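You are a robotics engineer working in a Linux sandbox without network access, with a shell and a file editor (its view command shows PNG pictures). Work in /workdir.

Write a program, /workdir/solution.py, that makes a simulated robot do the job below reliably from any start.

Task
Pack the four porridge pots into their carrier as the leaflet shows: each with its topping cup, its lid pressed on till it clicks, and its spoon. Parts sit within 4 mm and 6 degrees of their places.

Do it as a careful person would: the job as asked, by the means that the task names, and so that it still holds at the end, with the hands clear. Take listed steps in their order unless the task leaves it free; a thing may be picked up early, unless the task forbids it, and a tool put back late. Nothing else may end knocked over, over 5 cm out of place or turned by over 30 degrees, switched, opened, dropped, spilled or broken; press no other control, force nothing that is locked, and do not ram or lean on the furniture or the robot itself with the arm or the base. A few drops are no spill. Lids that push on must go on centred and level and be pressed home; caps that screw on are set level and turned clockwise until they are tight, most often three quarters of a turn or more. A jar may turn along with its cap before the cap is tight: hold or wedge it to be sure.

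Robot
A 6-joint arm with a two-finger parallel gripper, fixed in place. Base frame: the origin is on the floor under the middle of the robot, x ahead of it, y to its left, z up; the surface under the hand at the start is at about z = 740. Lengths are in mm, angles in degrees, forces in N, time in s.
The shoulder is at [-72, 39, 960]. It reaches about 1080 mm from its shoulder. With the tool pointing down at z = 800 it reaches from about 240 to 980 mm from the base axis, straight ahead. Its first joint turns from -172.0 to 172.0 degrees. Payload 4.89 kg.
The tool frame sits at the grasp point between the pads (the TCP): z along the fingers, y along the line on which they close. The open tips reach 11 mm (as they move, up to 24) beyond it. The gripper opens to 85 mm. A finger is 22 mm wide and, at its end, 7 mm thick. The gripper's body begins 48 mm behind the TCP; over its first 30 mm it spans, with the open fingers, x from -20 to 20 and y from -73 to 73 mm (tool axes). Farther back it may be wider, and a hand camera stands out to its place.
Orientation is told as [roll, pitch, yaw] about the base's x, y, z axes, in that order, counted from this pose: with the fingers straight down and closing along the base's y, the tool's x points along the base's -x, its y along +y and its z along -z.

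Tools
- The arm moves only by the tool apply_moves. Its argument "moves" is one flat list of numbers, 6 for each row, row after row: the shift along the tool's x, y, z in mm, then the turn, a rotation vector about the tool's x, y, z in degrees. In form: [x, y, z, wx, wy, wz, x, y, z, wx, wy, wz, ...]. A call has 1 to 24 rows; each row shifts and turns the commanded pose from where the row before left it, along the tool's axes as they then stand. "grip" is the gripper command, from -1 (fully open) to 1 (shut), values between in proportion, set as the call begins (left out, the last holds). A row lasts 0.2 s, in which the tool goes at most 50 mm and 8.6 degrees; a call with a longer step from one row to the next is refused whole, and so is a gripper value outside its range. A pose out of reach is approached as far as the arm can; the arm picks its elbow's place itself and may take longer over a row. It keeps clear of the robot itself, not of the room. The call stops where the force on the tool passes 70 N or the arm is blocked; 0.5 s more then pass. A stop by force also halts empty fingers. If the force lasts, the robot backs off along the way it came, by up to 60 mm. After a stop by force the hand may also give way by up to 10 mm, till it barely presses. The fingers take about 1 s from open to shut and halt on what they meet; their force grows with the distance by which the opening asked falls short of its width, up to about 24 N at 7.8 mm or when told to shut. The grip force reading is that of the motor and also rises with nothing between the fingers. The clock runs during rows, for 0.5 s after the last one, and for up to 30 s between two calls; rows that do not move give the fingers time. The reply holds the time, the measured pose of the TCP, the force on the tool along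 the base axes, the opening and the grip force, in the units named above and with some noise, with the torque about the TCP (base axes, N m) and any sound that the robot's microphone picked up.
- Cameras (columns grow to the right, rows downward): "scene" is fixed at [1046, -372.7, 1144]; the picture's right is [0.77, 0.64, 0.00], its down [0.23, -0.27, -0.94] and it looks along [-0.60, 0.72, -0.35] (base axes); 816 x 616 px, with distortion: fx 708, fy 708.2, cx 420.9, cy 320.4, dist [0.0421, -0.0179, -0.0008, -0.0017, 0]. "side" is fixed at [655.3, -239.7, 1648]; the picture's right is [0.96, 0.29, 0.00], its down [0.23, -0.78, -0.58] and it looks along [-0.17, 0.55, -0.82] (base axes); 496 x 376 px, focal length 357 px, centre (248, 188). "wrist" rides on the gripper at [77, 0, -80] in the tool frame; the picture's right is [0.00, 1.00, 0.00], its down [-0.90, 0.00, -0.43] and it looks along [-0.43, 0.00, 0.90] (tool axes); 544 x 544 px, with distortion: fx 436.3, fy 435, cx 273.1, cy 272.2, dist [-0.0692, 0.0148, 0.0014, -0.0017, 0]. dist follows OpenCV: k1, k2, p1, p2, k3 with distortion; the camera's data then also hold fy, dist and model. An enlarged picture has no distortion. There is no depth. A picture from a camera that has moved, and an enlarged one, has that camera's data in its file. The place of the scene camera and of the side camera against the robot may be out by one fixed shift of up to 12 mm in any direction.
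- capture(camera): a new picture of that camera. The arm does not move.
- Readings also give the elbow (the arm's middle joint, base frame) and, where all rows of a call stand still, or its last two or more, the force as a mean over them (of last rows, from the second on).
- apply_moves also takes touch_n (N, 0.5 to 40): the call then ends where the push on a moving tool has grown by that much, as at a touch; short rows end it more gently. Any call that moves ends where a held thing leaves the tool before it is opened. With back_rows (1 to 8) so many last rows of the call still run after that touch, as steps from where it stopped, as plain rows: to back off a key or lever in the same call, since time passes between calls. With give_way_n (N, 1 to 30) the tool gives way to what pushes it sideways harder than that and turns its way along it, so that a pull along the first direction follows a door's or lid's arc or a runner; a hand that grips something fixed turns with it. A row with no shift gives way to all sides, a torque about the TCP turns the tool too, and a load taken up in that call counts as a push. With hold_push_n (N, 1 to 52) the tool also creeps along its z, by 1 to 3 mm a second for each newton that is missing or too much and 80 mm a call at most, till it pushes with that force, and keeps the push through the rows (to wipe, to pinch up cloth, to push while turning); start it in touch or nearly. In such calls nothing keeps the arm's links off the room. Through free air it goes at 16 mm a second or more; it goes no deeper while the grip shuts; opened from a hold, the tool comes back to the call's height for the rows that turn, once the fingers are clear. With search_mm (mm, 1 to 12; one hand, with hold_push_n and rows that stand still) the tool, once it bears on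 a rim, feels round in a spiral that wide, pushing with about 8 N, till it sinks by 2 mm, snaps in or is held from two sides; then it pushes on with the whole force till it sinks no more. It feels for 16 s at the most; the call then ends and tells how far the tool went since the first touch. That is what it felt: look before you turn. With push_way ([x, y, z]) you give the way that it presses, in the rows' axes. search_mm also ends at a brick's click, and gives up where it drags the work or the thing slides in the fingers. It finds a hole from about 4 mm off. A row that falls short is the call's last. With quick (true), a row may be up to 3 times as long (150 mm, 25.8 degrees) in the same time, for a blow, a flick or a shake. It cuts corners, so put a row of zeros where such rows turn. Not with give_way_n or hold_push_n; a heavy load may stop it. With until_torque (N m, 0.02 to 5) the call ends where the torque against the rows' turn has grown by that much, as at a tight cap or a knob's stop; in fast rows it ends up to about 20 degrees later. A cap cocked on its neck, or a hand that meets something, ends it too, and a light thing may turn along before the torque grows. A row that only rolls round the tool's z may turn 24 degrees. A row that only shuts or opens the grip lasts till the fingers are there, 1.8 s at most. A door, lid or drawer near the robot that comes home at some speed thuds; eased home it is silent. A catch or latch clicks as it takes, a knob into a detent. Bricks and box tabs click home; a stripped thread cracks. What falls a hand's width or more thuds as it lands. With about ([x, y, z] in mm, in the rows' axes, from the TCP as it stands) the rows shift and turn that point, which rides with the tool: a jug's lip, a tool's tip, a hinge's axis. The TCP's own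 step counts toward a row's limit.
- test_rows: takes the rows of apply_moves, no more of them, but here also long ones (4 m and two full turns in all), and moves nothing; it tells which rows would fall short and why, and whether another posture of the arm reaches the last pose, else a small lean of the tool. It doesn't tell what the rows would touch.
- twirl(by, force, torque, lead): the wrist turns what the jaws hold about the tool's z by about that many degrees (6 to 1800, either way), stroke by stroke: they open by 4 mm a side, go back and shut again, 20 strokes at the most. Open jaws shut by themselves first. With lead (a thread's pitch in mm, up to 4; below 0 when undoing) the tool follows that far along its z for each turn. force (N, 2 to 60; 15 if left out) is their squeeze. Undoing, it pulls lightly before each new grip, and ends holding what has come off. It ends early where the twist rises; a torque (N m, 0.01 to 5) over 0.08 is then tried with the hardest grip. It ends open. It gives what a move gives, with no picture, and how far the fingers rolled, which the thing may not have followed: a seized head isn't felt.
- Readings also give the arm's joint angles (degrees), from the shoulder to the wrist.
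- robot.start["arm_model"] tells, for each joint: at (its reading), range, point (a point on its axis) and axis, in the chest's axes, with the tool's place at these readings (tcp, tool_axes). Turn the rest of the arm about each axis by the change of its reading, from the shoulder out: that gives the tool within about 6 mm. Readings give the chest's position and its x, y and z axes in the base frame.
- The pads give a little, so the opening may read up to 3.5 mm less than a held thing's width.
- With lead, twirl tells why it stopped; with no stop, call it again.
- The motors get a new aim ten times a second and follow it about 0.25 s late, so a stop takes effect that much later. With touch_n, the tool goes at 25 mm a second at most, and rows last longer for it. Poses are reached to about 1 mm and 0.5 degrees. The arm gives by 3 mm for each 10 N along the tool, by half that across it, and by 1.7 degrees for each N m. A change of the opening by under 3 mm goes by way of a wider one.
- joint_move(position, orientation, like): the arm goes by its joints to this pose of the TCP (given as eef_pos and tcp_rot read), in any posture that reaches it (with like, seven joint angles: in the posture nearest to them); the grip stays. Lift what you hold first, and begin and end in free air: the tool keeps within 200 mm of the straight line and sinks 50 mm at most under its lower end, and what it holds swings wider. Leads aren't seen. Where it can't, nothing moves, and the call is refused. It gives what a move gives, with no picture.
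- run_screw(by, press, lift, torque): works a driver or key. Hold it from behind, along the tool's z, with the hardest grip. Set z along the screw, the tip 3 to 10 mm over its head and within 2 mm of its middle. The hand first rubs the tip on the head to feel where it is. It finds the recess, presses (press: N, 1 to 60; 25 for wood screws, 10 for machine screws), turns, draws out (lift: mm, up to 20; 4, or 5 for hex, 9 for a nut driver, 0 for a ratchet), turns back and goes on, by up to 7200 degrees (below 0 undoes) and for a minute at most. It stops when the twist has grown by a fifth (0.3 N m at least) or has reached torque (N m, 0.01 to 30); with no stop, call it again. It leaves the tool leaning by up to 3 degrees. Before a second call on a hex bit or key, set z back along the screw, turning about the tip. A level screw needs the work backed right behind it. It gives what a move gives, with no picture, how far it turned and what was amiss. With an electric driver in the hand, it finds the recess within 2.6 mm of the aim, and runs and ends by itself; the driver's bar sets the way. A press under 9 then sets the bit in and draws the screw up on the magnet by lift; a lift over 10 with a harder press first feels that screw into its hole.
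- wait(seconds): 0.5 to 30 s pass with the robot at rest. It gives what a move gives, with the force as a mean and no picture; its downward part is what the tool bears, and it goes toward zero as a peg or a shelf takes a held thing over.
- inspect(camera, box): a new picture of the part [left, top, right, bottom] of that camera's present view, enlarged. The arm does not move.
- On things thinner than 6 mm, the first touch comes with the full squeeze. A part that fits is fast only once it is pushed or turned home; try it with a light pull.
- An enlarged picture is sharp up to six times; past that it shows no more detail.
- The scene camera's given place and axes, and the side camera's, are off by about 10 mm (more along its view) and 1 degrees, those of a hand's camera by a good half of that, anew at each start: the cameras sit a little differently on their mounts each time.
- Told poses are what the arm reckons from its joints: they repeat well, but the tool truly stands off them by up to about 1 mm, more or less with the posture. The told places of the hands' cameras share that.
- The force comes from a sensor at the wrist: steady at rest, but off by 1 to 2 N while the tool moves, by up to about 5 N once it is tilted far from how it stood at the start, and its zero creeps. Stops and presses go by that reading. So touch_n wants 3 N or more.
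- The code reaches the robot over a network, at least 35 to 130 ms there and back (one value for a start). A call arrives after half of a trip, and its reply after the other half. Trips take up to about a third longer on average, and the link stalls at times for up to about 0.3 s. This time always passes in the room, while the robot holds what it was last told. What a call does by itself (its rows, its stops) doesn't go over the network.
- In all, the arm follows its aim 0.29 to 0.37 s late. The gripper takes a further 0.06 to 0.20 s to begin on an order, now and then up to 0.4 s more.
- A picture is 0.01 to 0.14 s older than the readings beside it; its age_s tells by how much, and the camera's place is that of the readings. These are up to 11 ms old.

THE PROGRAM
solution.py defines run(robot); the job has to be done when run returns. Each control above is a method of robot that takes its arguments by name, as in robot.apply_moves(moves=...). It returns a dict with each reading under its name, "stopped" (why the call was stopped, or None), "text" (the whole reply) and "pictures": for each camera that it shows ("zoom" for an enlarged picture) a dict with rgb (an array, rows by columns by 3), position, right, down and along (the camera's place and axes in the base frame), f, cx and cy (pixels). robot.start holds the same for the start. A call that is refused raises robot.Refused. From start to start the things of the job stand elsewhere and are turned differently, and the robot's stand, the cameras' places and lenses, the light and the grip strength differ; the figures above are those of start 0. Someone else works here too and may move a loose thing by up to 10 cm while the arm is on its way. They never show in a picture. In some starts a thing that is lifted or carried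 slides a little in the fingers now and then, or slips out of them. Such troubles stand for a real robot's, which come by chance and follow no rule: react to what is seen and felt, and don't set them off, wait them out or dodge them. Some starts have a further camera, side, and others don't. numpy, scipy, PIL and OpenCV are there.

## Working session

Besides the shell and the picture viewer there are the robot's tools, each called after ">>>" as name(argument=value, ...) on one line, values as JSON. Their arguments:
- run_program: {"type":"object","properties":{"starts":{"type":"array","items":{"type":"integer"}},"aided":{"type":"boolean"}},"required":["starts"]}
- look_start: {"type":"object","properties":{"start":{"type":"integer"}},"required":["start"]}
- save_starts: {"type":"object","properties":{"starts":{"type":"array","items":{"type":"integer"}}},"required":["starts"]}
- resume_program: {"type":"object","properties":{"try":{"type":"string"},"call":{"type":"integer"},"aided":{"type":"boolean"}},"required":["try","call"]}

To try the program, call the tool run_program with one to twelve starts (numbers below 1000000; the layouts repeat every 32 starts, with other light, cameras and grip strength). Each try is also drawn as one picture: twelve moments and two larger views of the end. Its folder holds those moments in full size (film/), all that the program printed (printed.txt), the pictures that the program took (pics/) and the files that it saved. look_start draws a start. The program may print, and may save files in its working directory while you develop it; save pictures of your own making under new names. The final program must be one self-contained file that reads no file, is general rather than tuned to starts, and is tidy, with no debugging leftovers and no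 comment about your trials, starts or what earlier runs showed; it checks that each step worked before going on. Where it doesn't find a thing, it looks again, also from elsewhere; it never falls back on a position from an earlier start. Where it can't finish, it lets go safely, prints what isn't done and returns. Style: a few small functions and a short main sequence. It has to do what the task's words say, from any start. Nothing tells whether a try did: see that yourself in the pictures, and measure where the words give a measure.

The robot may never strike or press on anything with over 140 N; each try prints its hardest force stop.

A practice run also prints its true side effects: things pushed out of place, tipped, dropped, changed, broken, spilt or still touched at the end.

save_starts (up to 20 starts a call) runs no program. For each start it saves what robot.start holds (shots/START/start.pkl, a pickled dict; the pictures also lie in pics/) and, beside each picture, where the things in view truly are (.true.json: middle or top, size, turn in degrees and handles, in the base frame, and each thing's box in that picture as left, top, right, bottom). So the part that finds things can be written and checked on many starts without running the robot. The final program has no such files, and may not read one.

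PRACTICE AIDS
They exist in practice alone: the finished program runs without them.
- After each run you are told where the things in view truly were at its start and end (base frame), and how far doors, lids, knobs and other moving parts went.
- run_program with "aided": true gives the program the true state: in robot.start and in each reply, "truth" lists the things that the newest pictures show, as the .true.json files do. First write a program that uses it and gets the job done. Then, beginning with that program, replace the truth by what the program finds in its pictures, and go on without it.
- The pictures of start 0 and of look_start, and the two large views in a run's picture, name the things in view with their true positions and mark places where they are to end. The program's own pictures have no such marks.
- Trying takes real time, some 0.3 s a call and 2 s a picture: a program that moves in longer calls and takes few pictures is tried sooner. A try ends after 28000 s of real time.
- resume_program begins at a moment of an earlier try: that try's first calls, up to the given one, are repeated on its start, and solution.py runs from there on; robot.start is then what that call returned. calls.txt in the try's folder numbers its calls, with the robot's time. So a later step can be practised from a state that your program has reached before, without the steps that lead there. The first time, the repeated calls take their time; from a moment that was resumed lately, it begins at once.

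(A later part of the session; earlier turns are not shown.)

```bash
cd /workdir && ls runs | tail -15 && ls runs/035_start124 runs/035_start124/film && cat runs/035_start124/printed.txt && cmp solution.py src_v5/final.py && cat dev/t32.py
```

```text
034_start76
034_start84
034_start90
035_start116
035_start117
035_start118
035_start119
035_start120
035_start121
035_start122
035_start123
035_start124
035_start125
035_start126
035_start127
runs/035_start124:
calls.txt
film
film.png
pics
printed.txt
solution.py

runs/035_start124/film:
00_0s.png
01_31s.png
02_79s.png
03_102s.png
04_158s.png
05_202s.png
06_273s.png
07_343s.png
08_426s.png
09_532s.png
10_660s.png
11_805s.png
Setback: the raspberry cup wasn't between the fingers.
Setback: the chocolate cup wasn't found.
Setback: the chocolate cup wasn't found.
Setback: the chocolate cup wasn't found.
from data import *
import json,os,time
np.set_printoptions(suppress=True,precision=1,linewidth=200)
S=load_src(*ALL); F='/workdir/runs/031_start112/pics/'
st=pickle.load(open('/workdir/shots/112/start.pkl','rb')); lens=S.Lens(S.white_balance([st['pictures']['scene']['rgb']]))
cam=S.inverse(hand_of(S,st))@S.View(st['pictures']['wrist'],lens).told
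def get(n,w):
    pic=json.load(open(F+'%03d_wrist.json'%n)); pic['rgb']=cv2.imread(F+'%03d_wrist.png'%n)[...,::-1].copy()
    return S.View(pic,lens,S.View(pic,lens).told@S.inverse(cam),w)
V=[get(n,85) for n in (2,5,7,11)]; car=S.Thing(S.CARRIER); print(S.calibrate(car,V))
V+=[get(n,85) for n in (14,16,19,21,23,26,29,31,34,36)]; lens.tint=S.white_balance([v.rgb for v in V]); S.fit(car,V,S.LEVEL,(4,3,2,2),calibrate=True)
class A(FakeArm):
    def hold(s,p): s.load,s.grip=p,S.inverse(s.hand)@p.pose
ims=[]; grip=None
for chain in (0,1):
  for n,w in ((310,6.5),(317,4.5),(325,4.5),(334,4),(340,4),(346,4),(359,4),(366,4)):
    v=get(n,w); arm=A(v.hand); sc=S.Scene(arm); sc.carrier.pose=car.pose
    sc.pots[0].pose=sc.seat(sc.pots[0]).pose; sc.lids[0].pose=sc.seat(sc.lids[0]).pose
    p=sc.spoons[0]; g0=min((S.shift(S.Z*7)@S.inverse(g.tool) for g in S.grasps(S.SPOON)[:2]),key=lambda g:g[1,1])
    p.pose=v.hand@(grip if chain and n>310 else g0); arm.hold(p); t=time.process_time(); sc.sight_load(v); grip=arm.grip
    print(n,'q %.2f'%S.fit(p.at(p.pose),[v],(.01,)*6,(3,2),sc.others(p)),'foot',grip[:3,3],'rot',S.step_between(np.eye(4),grip@S.inverse(g0))[3:],'cpu %.2f'%(time.process_time()-t))
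    if chain: ims.append(draw(S,v,[p],2)[380:880,400:720])
cv2.imwrite('/workdir/view/a.png',np.vstack([np.hstack(ims[:4]),np.hstack(ims[4:])]))
```

```bash
cd /workdir && cat src/a_vision.py src/b_find.py
```

```text
"""Pack four porridge pots, each with topping cup, lid and spoon, into their carrier.

The leaflet's order is pots, cups, lids, spoons. Everything is located by fitting the parts' outlines to
pictures from the wrist camera: before each grip, over each seat, and again once a part has been let go.
Poses are 4 x 4 matrices in the base frame; lengths are in mm, angles in degrees.
"""
from contextlib import suppress
from dataclasses import dataclass, replace
from functools import cache
from itertools import cycle, product

import cv2
import numpy as np
from scipy.ndimage import gaussian_filter1d
from scipy.spatial.transform import Rotation

TABLE, TRAY_TOP = 740.0, 750.0
X, Y, Z = np.eye(3)


# ---------------------------------------------------------------- geometry

def unit(v):
    return v / np.maximum(np.linalg.norm(v, axis=-1, keepdims=True), 1e-9)


def shift(offset):
    pose = np.eye(4)
    pose[:3, 3] = offset
    return pose


def turn(rotvec):
    pose = np.eye(4)
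    pose[:3, :3] = Rotation.from_rotvec(rotvec, degrees=True).as_matrix()
    return pose


def apply(pose, points):
    return points @ pose[:3, :3].T + pose[:3, 3]


def inverse(pose):
    return np.linalg.inv(pose)


def step_between(start, goal):
    """The shift and the turn that lead from one pose to another, along the first one's axes."""
    step = inverse(start) @ goal
    return np.r_[step[:3, 3], Rotation.from_matrix(step[:3, :3]).as_rotvec(degrees=True)]


def heading(v):
    return np.degrees(np.arctan2(v[1], v[0]))


def angle(a, b):
    return np.degrees(np.arccos(np.clip(unit(a) @ unit(b), -1, 1)))


def line(a, b, count):
    """Points on a segment, each followed by its tangent."""
    a, b = np.array(a, float), np.array(b, float)
    points = a + (np.arange(count)[:, None] + 0.5) / count * (b - a)
    return np.hstack([points, np.tile(b - a, (count, 1))])


def ellipse(centre, u, v, count):
    t = np.linspace(0, 2 * np.pi, count, endpoint=False)[:, None]
    return np.hstack([centre + np.cos(t) * u + np.sin(t) * v, np.cos(t) * v - np.sin(t) * u])


def rectangle(centre, u, v, counts):
    corners = [centre - u - v, centre + u - v, centre + u + v, centre - u + v]
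    return np.vstack([line(corners[k - 1], corners[k], counts[(k + 1) % 2]) for k in range(4)])


def box_corners(low, high):
    return np.stack(np.meshgrid(*zip(low, high)), -1).reshape(-1, 3).astype(float)


# ---------------------------------------------------------------- shapes
# A shape tells its edges as seen from an eye, and what fills a point of its own frame:
# 0 air, 1 material of the part's colour, 2 other material.

class Round:
    """A solid of revolution about z: an outer profile of (z, radius), a bore of (radius, from z, to z),
    the rings that show as edges, a band of the wall in another colour, and the material of its filling."""

    def __init__(self, name, profile, bore, rings, band=(0, 0), filling=1):
        self.name, self.bore, self.band, self.filling = name, bore, band, filling
        self.zs, self.rs = np.array(profile, float).T
        self.height = self.zs[-1]
        self.centre = Z * self.height / 2
        self.rings = np.vstack([ellipse(Z * z, X * r, Y * r, 44) for z, r in rings])
        levels = np.r_[self.zs, np.arange(8, self.height, 8)]
        self.hull = np.vstack([ellipse(Z * z, X * r, Y * r, 16)[:, :3]
                               for z, r in zip(levels, np.interp(levels, self.zs, self.rs))])

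    def solid(self, p):
        return np.hypot(p[..., 0], p[..., 1]) < np.interp(p[..., 2], self.zs, self.rs, 0, 0)

    def material(self, p):
        radius, low, high = self.bore
        z, r = p[..., 2], np.hypot(p[..., 0], p[..., 1])
        wall = np.where((z > self.band[0]) & (z < self.band[1]), 2, 1)
        inside = np.where(z > high, 1, np.where(z > low, 0, np.where(z > low - 2, self.filling, wall)))
        return self.solid(p) * np.where(r < radius, inside, wall)

    def edges(self, eye):
        found = [self.rings]
        for z0, z1, r0, r1 in zip(self.zs, self.zs[1:], self.rs, self.rs[1:]):
            grazing = (r0 + (r1 - r0) * (eye[2] - z0) / (z1 - z0)) / np.hypot(*eye[:2])
            if z1 - z0 > 5 and abs(grazing) < 1:
                for a in np.arctan2(eye[1], eye[0]) + np.arccos(grazing) * np.array([-1, 1]):
                    out = np.array([np.cos(a), np.sin(a), 0])
                    found.append(line(out * r0 + Z * z0, out * r1 + Z * z1, int((z1 - z0) / 3.5)))
        return np.vstack(found)


class Outlined:
    """A shape whose edges are the same from every side."""

    def edges(self, eye):
        return self.outline

    def material(self, p):
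        return self.solid(p) * 2


class Spoon(Outlined):
    """Stands on the chamfered end of its handle, wide along x, with the bowl's hollow facing -y."""
    name, height, centre = "spoon", 109.0, Z * 54.5
    outline = np.vstack(
        [line((x, y, 3), (x, y, 74), 20) for x in (-5, 5) for y in (-2, 2)]
        + [line((x, -2, 3), (x, 2, 3), 12) for x in (-5, 5)] + [rectangle(Z * 0.0, X * 3.3, Y * 2, (8, 2))]
        + [ellipse(np.array([0, y, 91]), X * 12.5 * k, Z * 18 * k, n)
           for y, k, n in ((-2.2, 1, 36), (-1.2, 1, 36), (3.3, 0.5, 24), (4.1, 0.15, 8))])
    hull = outline[::2, :3]

    def solid(self, p):
        x, y, z = np.moveaxis(p, -1, 0)
        bowl = np.hypot(x / 12.5, (z - 91) / 18)
        handle = (abs(x) < np.minimum(3.3 + 0.57 * z, 5)) & (abs(y) < 2) & (z > 0) & (z < 76)
        return handle | ((bowl < 1) & (y > -2.2) & (y < np.interp(bowl, (0.15, 0.5, 1), (4.1, 3.3, -1.2))))

    material = solid


class Block(Outlined):
    """A box that stands on its origin, with the outlines of the openings in its top."""

    def __init__(self, name, half_x, half_y, height, *openings):
        self.name, self.centre, self.half = name, Z * height / 2, np.array([half_x, half_y, height / 2])
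        self.hull = box_corners(self.centre - self.half, self.centre + self.half)
        counts = (int(half_x / 6) + 4, int(half_y / 6) + 4)
        self.outline = np.vstack([rectangle(Z * height, X * half_x, Y * half_y, counts), *openings])

    def solid(self, p):
        return (abs(p - self.centre) < self.half - Z * 0.2).all(-1)


class Leaflet(Outlined):
    """An A3 card that faces -y and leans back; its marks are the four lids in the drawing from above."""
    name, up = "leaflet", np.array([0, 0.479, 0.878])
    centre = up * 153
    marks = up * 76 + np.outer([76, 109.4, 142.9, 176.3], X)
    hull = np.vstack([line(X * -210, (-210, 146, 268), 30)[:, :3], line(X * 210, (210, 146, 268), 30)[:, :3],
                      box_corners((-210, 0, 0), (210, 150, 5))])

    def __init__(self):
        self.outline = np.vstack([ellipse(mark, X * 12.6, self.up * 12.6, 16) for mark in self.marks]
                                 + [rectangle(self.centre, X * 210, self.up * 148.5, (30, 20))])

    def solid(self, p):
        x, y, z = np.moveaxis(p, -1, 0)
        return (abs(x) < 210) & (z > 4) & (z < 265) & (abs(y - z * self.up[1] / self.up[2] - 5.5) < 5)


POT = Round("pot", [(0, 24), (3, 26.15), (74.9, 26.15), (75, 28.9), (78, 28.9), (78.1, 26), (85, 26)], (23.9, 45, 99),
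            [(0, 24), (3, 26.15), (35, 26.25), (60.2, 26.25), (75, 28.9), (78, 28.9), (85, 26), (85, 23.9)], (35, 60.2), 2)
CUP_PROFILE = [(0, 19), (17.9, 22.8), (18, 26), (28, 26)]
CUP_RINGS = [(0, 19), (18, 26), (28, 26), (28, 24.35)]
CUP = Round("cup", CUP_PROFILE, (24.35, 22, 99), CUP_RINGS)
PLAIN_CUP = Round("cup", CUP_PROFILE, (24.35, 28, 99), CUP_RINGS, (-1, 99))
LID = Round("lid", [(0, 29.45), (19.3, 29.45)], (27.5, -1, 17), [(0, 29.45), (0, 27.5), (19.3, 29.45)])
SPOON, LEAFLET = Spoon(), Leaflet()
HOLES = np.array([[x, 14.0, 33.0] for x in (-117, -39, 39, 117)])
SLOTS, LABELS = HOLES - Y * 52, box_corners((-150, -52, 2), (150, -54, 32))
CARRIER = Block("carrier", 160, 52, 33, *(ellipse(hole, X * 26.9, Y * 26.9, 36) for hole in HOLES),
                *(rectangle(slot, X * 5.9, Y * 2.75, (6, 4)) for slot in SLOTS))
HOLDER = Block("holder", 13.75, 8.75, 20, rectangle(Z * 20, X * 6.25, Y * 3.1, (16, 8)))
TRAY = Block("tray", 117.7, 150, 10)


@dataclass(eq=False)
class Thing:
    shape: object
    colour: str = None
    pose: np.ndarray = None

    @property
    def middle(self):
        return apply(self.pose, self.shape.centre)

    @property
    def hull(self):
        return apply(self.pose, self.shape.hull)

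    @property
    def tilt(self):
        return angle(self.pose[:3, 2], Z)

    @property
    def standing_spoon(self):
        return self.shape is SPOON and self.tilt < 12 and abs(self.pose[2, 3] - TRAY_TOP) < 2

    def at(self, pose):
        return Thing(self.shape, self.colour, pose)

    def __str__(self):
        return f"{self.colour} {self.shape.name}"


def tip_length(opening):
    """How far the fingertips reach beyond the TCP."""
    return np.interp(opening, (0, 10, 30, 52, 60, 70, 85), (24.3, 24.5, 23.6, 20.6, 19.1, 16.4, 11))


def finger_boxes(opening):
    """Tip, finger and knuckle of either finger, as opposite corners in the tool frame."""
    tip, half = tip_length(opening), opening / 2
    return [((-x, side * half, tip - back), (x, side * (half + y), tip - front))
            for side in (-1, 1) for x, y, front, back in ((11, 8, 0, 7), (11, 14, 7, 38), (19, 31, 38, 62))]


# ---------------------------------------------------------------- pictures

# Ranges of hue (degrees) and saturation once the picture is white-balanced.
COLOURS = {"red": (-7, 12, 0.40, 2), "yellow": (36.5, 64, 0.47, 2), "green": (72, 175, 0.24, 2),
           "blue": (200, 245, 0.30, 2), "raspberry": (-45, -6, 0.22, 2), "hazelnut": (10, 28, 0.54, 2),
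           "banana": (37.5, 64, 0.14, 0.5), "wood": (18, 40, 0.24, 0.7)}


def white_balance(images):
    """The colour of the trays and walls, which are the commonest pale things."""
    pixels = np.vstack([rgb[::5, ::5].reshape(-1, 3) for rgb in images]).astype(np.float32)
    top = pixels.max(1)
    pixels = pixels[(pixels.min(1) > 0.7 * top) & (top > 90) & (top < 250)]
    tints = pixels / pixels.mean(1, keepdims=True)
    tint = np.median(tints, 0)
    for _ in range(3):
        tint = np.median(tints[np.argsort(abs(tints - tint).max(1))[:len(tints) // 2]], 0)
    return tint


def sample(image, uv):
    flat = np.clip(uv, -9, 9999).reshape(len(uv), -1, 2).astype(np.float32)
    values = cv2.remap(image, flat, None, cv2.INTER_LINEAR, borderMode=cv2.BORDER_CONSTANT)
    return values.reshape(uv.shape[:-1] + image.shape[2:])


class Lens:
    """What all pictures of one camera share: its colour cast and the error of its told place."""

    def __init__(self, tint):
        self.tint, self.error = tint, np.eye(4)


class View:
    def __init__(self, picture, lens, hand=None, opening=None):
        self.rgb, self.lens, self.hand, self.opening = picture["rgb"], lens, hand, opening
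        self.told = shift(picture["position"])
        self.told[:3, :3] = Rotation.from_matrix(np.c_[picture["right"], picture["down"], picture["along"]]).as_matrix()
        self.focal = np.array([picture["f"], picture.get("fy", picture["f"])])
        self.principal = np.array([picture["cx"], picture["cy"]])
        self.dist = np.array(picture.get("dist", np.zeros(5)), float)
        self.tones = cv2.GaussianBlur(np.log(self.rgb.astype(np.float32) + 30), (0, 0), 0.6)
        self.masks = {}
        self.cover_fingers()

    def cover_fingers(self):
        self.free = np.zeros(self.rgb.shape[:2], np.float32)
        self.free[3:-3, 3:-3] = 1
        for low, high in finger_boxes(self.opening) if self.hand is not None else ():
            self.blank(self.free, apply(self.hand, box_corners(low, high)))

    @property
    def pose(self):
        return self.told @ self.lens.error

    @property
    def eye(self):
        return self.pose[:3, 3]

    def project(self, points):
        local = apply(inverse(self.pose), points)
        x, y = np.moveaxis(np.clip(local[..., :2] / np.maximum(local[..., 2:], 1), -2, 2), -1, 0)
        k1, k2, p1, p2, k3 = self.dist
        r2 = x * x + y * y
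        radial = 1 + r2 * (k1 + r2 * (k2 + r2 * k3))
        bent = [x * radial + 2 * p1 * x * y + p2 * (r2 + 2 * x * x), y * radial + 2 * p2 * x * y + p1 * (r2 + 2 * y * y)]
        return np.stack(bent, -1) * self.focal + self.principal

    def on_plane(self, uv, z):
        """Where the rays of these pixels meet the level z."""
        flat = ((np.reshape(uv, (-1, 1, 2)) - self.principal) / self.focal).astype(float)
        rays = np.c_[cv2.undistortPoints(flat, np.eye(3), self.dist)[:, 0], np.ones(len(flat))] @ self.pose[:3, :3].T
        return self.eye + rays * (z - self.eye[2]) / np.minimum(rays[:, 2:], -1e-3)

    def pixel_size(self, points):
        return (points - self.eye) @ self.pose[:3, 2] / self.focal[0]

    def grain(self, points):
        """The step in which edges are sought: a pixel, but never finer than the shapes are known."""
        return np.hypot(self.pixel_size(points), 0.35)

    def sees(self, points):
        return sample(self.free, self.project(points)) > 0.9

    def blank(self, image, points):
        cv2.fillConvexPoly(image, cv2.convexHull(self.project(points).round().astype(np.int32)), 0)

    def mask(self, colour):
        """For each pixel, from 0 to 1, how well it has this colour."""
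        if colour not in self.masks:
            balanced = cv2.GaussianBlur(self.rgb / self.lens.tint, (0, 0), 0.9).astype(np.float32)
            hue, saturation, value = cv2.split(cv2.cvtColor(balanced, cv2.COLOR_RGB2HSV))
            hue, light = (hue + 60) % 360 - 60, value / np.median(value)
            if colour == "edge":
                margin = cv2.morphologyEx(np.log(value + 30), cv2.MORPH_GRADIENT, np.ones((4, 4))) / 0.12 - 0.7
            elif colour == "slot":
                margin = (0.55 - value / (1 + cv2.morphologyEx(value, cv2.MORPH_CLOSE, np.ones((25, 25))))) / 0.1
            elif colour == "chocolate":
                margin = np.minimum(np.log(0.38 / (light + 0.01)) / 0.7, (0.62 - saturation) / 0.16)
            else:
                h0, h1, s0, s1 = COLOURS[colour]
                margin = np.minimum.reduce([(hue - h0) / 3, (h1 - hue) / 3, (saturation - s0) / 0.08,
                                            (s1 - saturation) / 0.08, (light - 0.15) / 0.1])
            self.masks[colour] = (np.clip(margin + 0.5, 0, 1) * 255).astype(np.uint8)
        return self.masks[colour]

    def blobs(self, colour, z, smallest, largest, free=None):
        """Middles, on the level z, of the patches of a colour with an area in this range (mm2)."""
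        mask = (self.mask(colour) > 127) & ((self.free if free is None else free) > 0)
        _, _, stats, middles = cv2.connectedComponentsWithStats(mask.astype(np.uint8))
        places = self.on_plane(middles[1:], z) if len(middles) > 1 else np.zeros((0, 3))
        areas = stats[1:, cv2.CC_STAT_AREA] * self.pixel_size(places) ** 2
        return places[(areas > smallest) & (areas < largest) & (stats[1:, cv2.CC_STAT_AREA] > 5)]
< truncated lines 350-417 >
...bout its own axes. With calibrate
    the error of the camera's told place is fitted too. The last unknown is how far the colour bleeds."""
    stiffness = np.r_[spread, [10, 10, 15, 1, 1, 1] if calibrate else [], 0.6] ** -2.0
    centre, moved, support = thing.shape.centre, np.zeros(len(stiffness)), 0.0
    for stage, reach in enumerate(reaches):
        if stage % 2 == 0:
            contours = [(view, *contour(thing, view, others)) for view in views]
        matches = []
        for view, points, normals, polarity in contours:
            use = polarity | (reach < 5) | (not polarity.any())
            if use.sum() >= 8:
                placed, turned = apply(thing.pose, points[use]), normals[use] @ thing.pose[:3, :3].T
                row = [normals[use], np.radians(np.cross(points[use] - centre, normals[use]))]
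                if calibrate:
                    row += [-v @ view.pose[:3, :3] for v in (turned, np.radians(np.cross(placed - view.eye, turned)))]
                row = np.c_[np.hstack(row) / view.grain(placed)[:, None], polarity[use]]
                matches.append((row, np.where(polarity[use], 1, 0.3),
                                *match_edges(view, thing.colour, placed, turned, polarity[use], reach)))
        if not matches:
            return 0.0
        rows, telling, ways, quality = map(np.concatenate, zip(*matches))
        step = np.zeros(len(stiffness))
        for scale in (0.6, 0.3, 0.2, 0.2):
            weighted = rows.T * (2 * quality / reach) ** 2 / (1 + ((ways - rows @ step) / (scale * reach)) ** 2)
            step = np.linalg.solve(weighted @ rows + np.diag(stiffness), weighted @ ways - stiffness * moved)
        moved[:-1] += step[:-1]
        thing.pose = thing.pose @ shift(centre + step[:3]) @ turn(step[3:6]) @ shift(-centre)
        if calibrate:
            views[0].lens.error = views[0].lens.error @ shift(step[6:9]) @ turn(step[9:12])
        good = np.minimum(quality * 1.5, 1) * np.exp(-0.5 * ((ways - rows @ step) / 0.9) ** 2)
        support = good @ telling / (telling.sum() + 10)
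    return support

# ---------------------------------------------------------------- finding things

DAYS = [("red", "hazelnut"), ("yellow", "chocolate"), ("green", "raspberry"), ("blue", "banana")]
LEVEL = (15, 15, 0.01, 0.01, 0.01, 15)
LOOSE = (6, 6, 6, 15, 15, 20)


def rows_of_four(marks, found):
    """Level poses that bring at least three of four marks onto the places found for each."""
    spacing, poses = np.linalg.norm(marks[1] - marks[0]), []
    for k in range(3):
        for a, b in product(found[k], found[k + 1]):
            if abs(np.linalg.norm(b - a) / spacing - 1) < 0.15:
                pose = shift((a + b) / 2) @ turn(Z * heading(b - a)) @ shift(-marks[k:k + 2].mean(0))
                hits = sum((np.linalg.norm(places - mark, axis=1) < spacing / 5).any()
                           for places, mark in zip(found, apply(pose, marks)))
                if hits >= 3 and not any(np.allclose(apply(pose, marks), apply(p, marks), atol=6) for p in poses):
                    poses.append(pose)
    return poses


def find_marked(shape, marks, colours, views, spread=LEVEL, riders=(), others=(), least=0.62):
    """The pose of the carrier or the leaflet, from its row of four marks, or None.
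    riders are things that stand in it, with their poses in its frame."""
    best = None
    for view in views:
        found = [view.blobs(colour, TABLE + marks[0, 2], 20, 150 if colour == "slot" else 1500) for colour in colours]
        for pose in rows_of_four(marks, found):
            thing, hiding = Thing(shape, None, pose), [*others, *(rider.at(pose @ rider.pose) for rider in riders)]
            fit(thing, [view], spread, (12, 8, 6, 4), hiding)
            support = fit(thing, views, spread, (6, 4, 3, 2), hiding)
            if support > least:
                best, least = thing.pose, support
    return best


def sight_carrier(view):
    """The carrier's pose in one view of a camera whose place is still in doubt."""
    return find_marked(CARRIER, SLOTS, ["slot"] * 4, [view], (15, 15, 20, 1, 1, 6), least=0.68)


def calibrate(carrier, views):
    """Find the camera's true place on the hand and the carrier's pose; tells how well they then agree."""
    sightings = [(view, pose) for view in views if (pose := sight_carrier(view)) is not None]
    if len(sightings) < 2:
        return 0.0
    rows = np.vstack([np.c_[view.pose[:3, :3], -X, -Y] for view, _ in sightings])
    found = np.linalg.lstsq(rows, np.concatenate([Z * TABLE - pose[:3, 3] for _, pose in sightings]), rcond=0.05)[0]
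    views[0].lens.error = views[0].lens.error @ shift(found[:3])
    carrier.pose = shift([*found[3:], TABLE]) @ turn(Z * heading(sightings[-1][1][:3, 0]))
    for reaches in ((12, 8, 6, 4), (4, 3, 2, 2)):
        for view in views:
            view.cover_fingers()
        support = fit(carrier, views, LEVEL, reaches, calibrate=True)
    return support


def find_trays(spoons, views, others):
    """The holders in which the spoons stand, and the trays that have them on their left or right."""
    found = []
    for spoon in spoons:
        if spoon.pose is not None and spoon.standing_spoon:
            foot = shift(spoon.pose[:3, 3]) @ turn(Z * heading(spoon.pose[:3, 0]))
            trays = [Thing(TRAY, None, foot @ shift([side, 128, -10])) for side in (-50, 50)]
            supports = [fit(tray, views, LEVEL, (14, 10, 6, 4, 3), others) for tray in trays]
            found += [Thing(HOLDER, None, foot)] + [trays[np.argmax(supports)]] * int(max(supports) > 0.5)
    return found


def tipped(tilts, count, spins=(0,)):
    """Attitudes with these tilts, each in so many directions."""
    return [turn(Z * yaw) @ turn(Y * tilt) @ turn(Z * spin)
            for tilt, spin, yaw in product(tilts, spins, np.arange(count) * 360 / count)]


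def flat_spoon(count):
    """A lying spoon's attitudes, hollow down and hollow up."""
    return tipped([90], count, (90,)) + tipped([88.7], count, (-90,))


def rested(thing, place):
    """The thing's pose, turned as it is, with its middle over the place and its lowest point on it."""
    return shift(place - np.r_[thing.middle[:2], thing.hull[:, 2].min()]) @ thing.pose


def freedom(part):
    """A spoon that stands in a holder or lies flat keeps its height; anything else may rest at a slant."""
    if part.standing_spoon:
        return 6, 6, 0.01, 2.5, 2.5, 15
    return (6, 0.01, 6, 0.01, 15, 0.01) if part.shape is SPOON and abs(part.pose[2, 1]) > np.cos(np.radians(1.5)) else LOOSE


def colour_patches(part, views, others, heights):
    """Places, at one of the heights, where the views agree best on the part's colour, other than on known things."""
    spots, places = [], []
    for view in views:
        free = view.free.copy()
        for other in others:
            if other.colour == part.colour or other.shape is LEAFLET:
                view.blank(free, other.hull)
            elif other.shape is CARRIER and apply(inverse(other.pose), view.eye)[1] < LABELS[0, 1]:
                view.blank(free, apply(other.pose, LABELS))
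        for spot in view.blobs(part.colour, heights[0], 90, 7000, free):
            if np.hypot(*spot[:2]) < 1250:
                spots.append(spot + np.outer((heights - spot[2]) / (view.eye - spot)[2], view.eye - spot))
    spots = np.reshape(spots, (-1, len(heights), 3)).swapaxes(0, 1)
    while spots.size and len(places) < (24 if len(heights) == 1 else 4):
        apart = np.linalg.norm(spots[:, :, None] - spots[:, None], axis=-1)
        height, spot = np.unravel_index((1 / (1 + (apart / 15) ** 2)).sum(-1).argmax(), apart.shape[:2])
        cluster = apart[height, spot] < 35
        if cluster.sum() > 1 or len(heights) == 1:
            places.append(spots[height, cluster].mean(0))
        spots = spots[:, ~cluster]
    return places


@cache
def grid(reach, step, heights):
    ticks = np.arange(-reach, reach + 1, step)
    return np.array(list(product(ticks, ticks, heights)), float)


def resting(part, attitudes, views, others):
    """Guesses, each with the shifts to be tried from it: on the table or a tray, at a patch of the part's colour."""
    places = colour_patches(part, views, others, np.array([TRAY_TOP + min(part.shape.centre[2], 35)]))
    for place, attitude in product(places, attitudes):
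        guess = part.at(rested(part.at(attitude), np.r_[place[:2], TRAY_TOP]))
        yield guess, grid(45, 3, (0,) if guess.standing_spoon else (0, TABLE - TRAY_TOP))


def perched(part, attitudes, views, others):
    """Guesses at any height, at a patch of the part's colour."""
    for place, attitude in product(colour_patches(part, views, others, np.arange(TABLE, TABLE + 150, 4)), attitudes):
        yield part.at(shift(place) @ attitude @ shift(-part.shape.centre)), grid(21, 3, range(-30, 31, 6))


def colourless(part, attitudes, views, others):
    """Guesses all over the table and the trays, for a part that doesn't show its colour."""
    places = grid(1080, 90, (TRAY_TOP,))
    for place, attitude in product(places[sum(view.sees(places) for view in views) > 1], attitudes):
        yield part.at(rested(part.at(attitude), place)), grid(45, 3, (0, TABLE - TRAY_TOP))


def searches(shape):
    """Kinds of guesses, each with the attitudes to try, the likeliest first."""
    if shape is SPOON:
        askew = tipped([0, 180], 12) + tipped(range(15, 180, 15), 20, (0, 45, 90, 135))
        return [(resting, tipped([0], 12)), (resting, flat_spoon(36)), (perched, askew)]
    upright, overturned, slanted = tipped([0], 1), tipped([180], 1), tipped([14, 27], 8)
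    return [(resting, upright), (resting, slanted + overturned + tipped([90 if shape is POT else 70], 24)),
            *([(colourless, overturned)] if shape is PLAIN_CUP else []),
            (perched, upright + slanted + overturned + tipped([45, 68, 90, 112, 135, 158], 16))]


def holder_of(part):
    """The holder that hides a standing spoon's foot, as a list."""
    return [Thing(HOLDER, None, part.pose)] if part.standing_spoon else []


def best_shift(thing, shifts, views, others):
    """Shift the thing to where its outline best parts its colour from the rest or, where it
    doesn't show its colour, best lies on edges; tells how well."""
    others = [other for other in others if other.shape is not TRAY and np.linalg.norm(other.middle - thing.middle) < 250]
    total, count = np.zeros(len(shifts)), 25
    for view in views:
        points, normals, polarity = contour(thing, view, others + holder_of(thing))
        if polarity.any():
            keep, mask, probes = np.flatnonzero(polarity)[::2], view.mask(thing.colour), ((-1.7, 1), (3.5, -1))
        else:
            keep, mask, probes = np.arange(0, len(points), 2), view.mask("edge"), ((0, 1), (4.5, -0.5), (-4.5, -0.5))
        moves = (view.project(thing.middle + shifts) - view.project(thing.middle)).clip(-500, 500).round().astype(np.int32)
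        mask = np.pad(mask, 600)
        moves, same = np.unique(moves @ (1, mask.shape[1]), return_inverse=True)
        for offset, weight in probes:
            pixels = view.project(apply(thing.pose, points[keep] + offset * normals[keep])).round().astype(np.int32) + 600
            total += mask.take(pixels @ (1, mask.shape[1]) + moves[:, None], mode="clip").sum(1)[same] / 255 * weight
        count += len(keep)
    thing.pose = shift(shifts[total.argmax()]) @ thing.pose
    return total.max() / count


def shortlist(scored, count):
    """The best of the scored guesses, spread over the places at which they are."""
    for _ in range(min(count, len(scored))):
        best = max(scored, key=lambda pair: pair[0])[1]
        scored = [(score - 0.07 * (np.linalg.norm(guess.middle - best.middle) < 120), guess)
                  for score, guess in scored if guess is not best]
        yield best


def best_views(place, views):
    """The four views that show most of the room around the place from nearest."""
    around = place + np.array(list(product((-35, 0, 35), repeat=3)))
    shown = [(view.sees(around).mean(), view) for view in views]
    shown.sort(key=lambda pair: -pair[0] ** 2 / np.linalg.norm(pair[1].eye - place))
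    return [view for share, view in shown[:4] if share > 0.25]


def plausible(thing, others):
    """Whether the thing rests on something, and is neither in the place of its like nor sunk into a pot."""
    tops = [other.hull[:, 2].max() for other in others if np.linalg.norm((other.middle - thing.middle)[:2]) < 170]
    doubled = any(other.shape.name == thing.shape.name and np.linalg.norm(other.middle - thing.middle) < 17 for other in others)
    sunk = any(other.shape is POT and POT.solid(apply(inverse(other.pose), thing.middle) + Z * 8) for other in others)
    return TABLE - 7 < thing.hull[:, 2].min() < max([TRAY_TOP, *tops]) + 10 and not doubled and not sunk


def wrong_way_up(lid, views, others):
    """A lid's outline is the same either way up, but only its open side has a rim that is lighter than what lies within."""
    evidence = 0
    for view in views:
        side = unit(apply(inverse(lid.pose), view.eye) - LID.centre)[2]
        rings = apply(lid.pose, np.array([ellipse(Z * LID.height * (side > 0), X * r, Y * r, 48)[:, :3] for r in (28.2, 25.5)]))
        seen = view.sees(rings[0]) & ~hidden(rings[0], view.eye, others)
        if abs(side) > 0.2 and seen.sum() > 15:
            rim, within = sample(view.tones, view.project(rings[:, seen])).max(-1)
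            evidence += (np.median(rim - within) - 0.05) * side
    return evidence > 0


def settle(part, view):
    """Slide the part along the line of sight, where its place is least sure, till it rests on the table or a tray."""
    low, sight = part.hull[:, 2].min(), unit(part.middle - view.eye)
    gap = min((TABLE - low, TRAY_TOP - low), key=abs)
    if abs(gap) < 4.5 and sight[2] < -0.5:
        part.pose = shift(sight * gap / sight[2]) @ part.pose


def find_part(part, views, others):
    """The part's pose wherever the views show it, or None, and whether that is beyond doubt.
    The less likely a pose, the better it has to fit."""
    found = [(0, None, False)]
    for rank, (kind, attitudes) in enumerate(searches(part.shape)):
        guesses = [(best_shift(guess, shifts, best_views(guess.middle, views)[:3], others), guess)
                   for guess, shifts in kind(part, attitudes, views, others)]
        for guess in shortlist(guesses, 4 + 2 * rank):
            chosen = best_views(guess.middle, views)
            fit(guess, chosen, freedom(guess), (8, 6, 6, 5), others)
            support = fit(guess, chosen, freedom(guess), (5, 4, 3, 2), others + holder_of(guess))
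            if support - 0.06 * rank > 0.42 and plausible(guess, others):
                found.append((support - 0.06 * rank, guess.pose, support > (0.55 if guess.standing_spoon else 0.68)))
        if any(sure for _, _, sure in found):
            break
    return max(found, key=lambda entry: entry[0])[1:]
```

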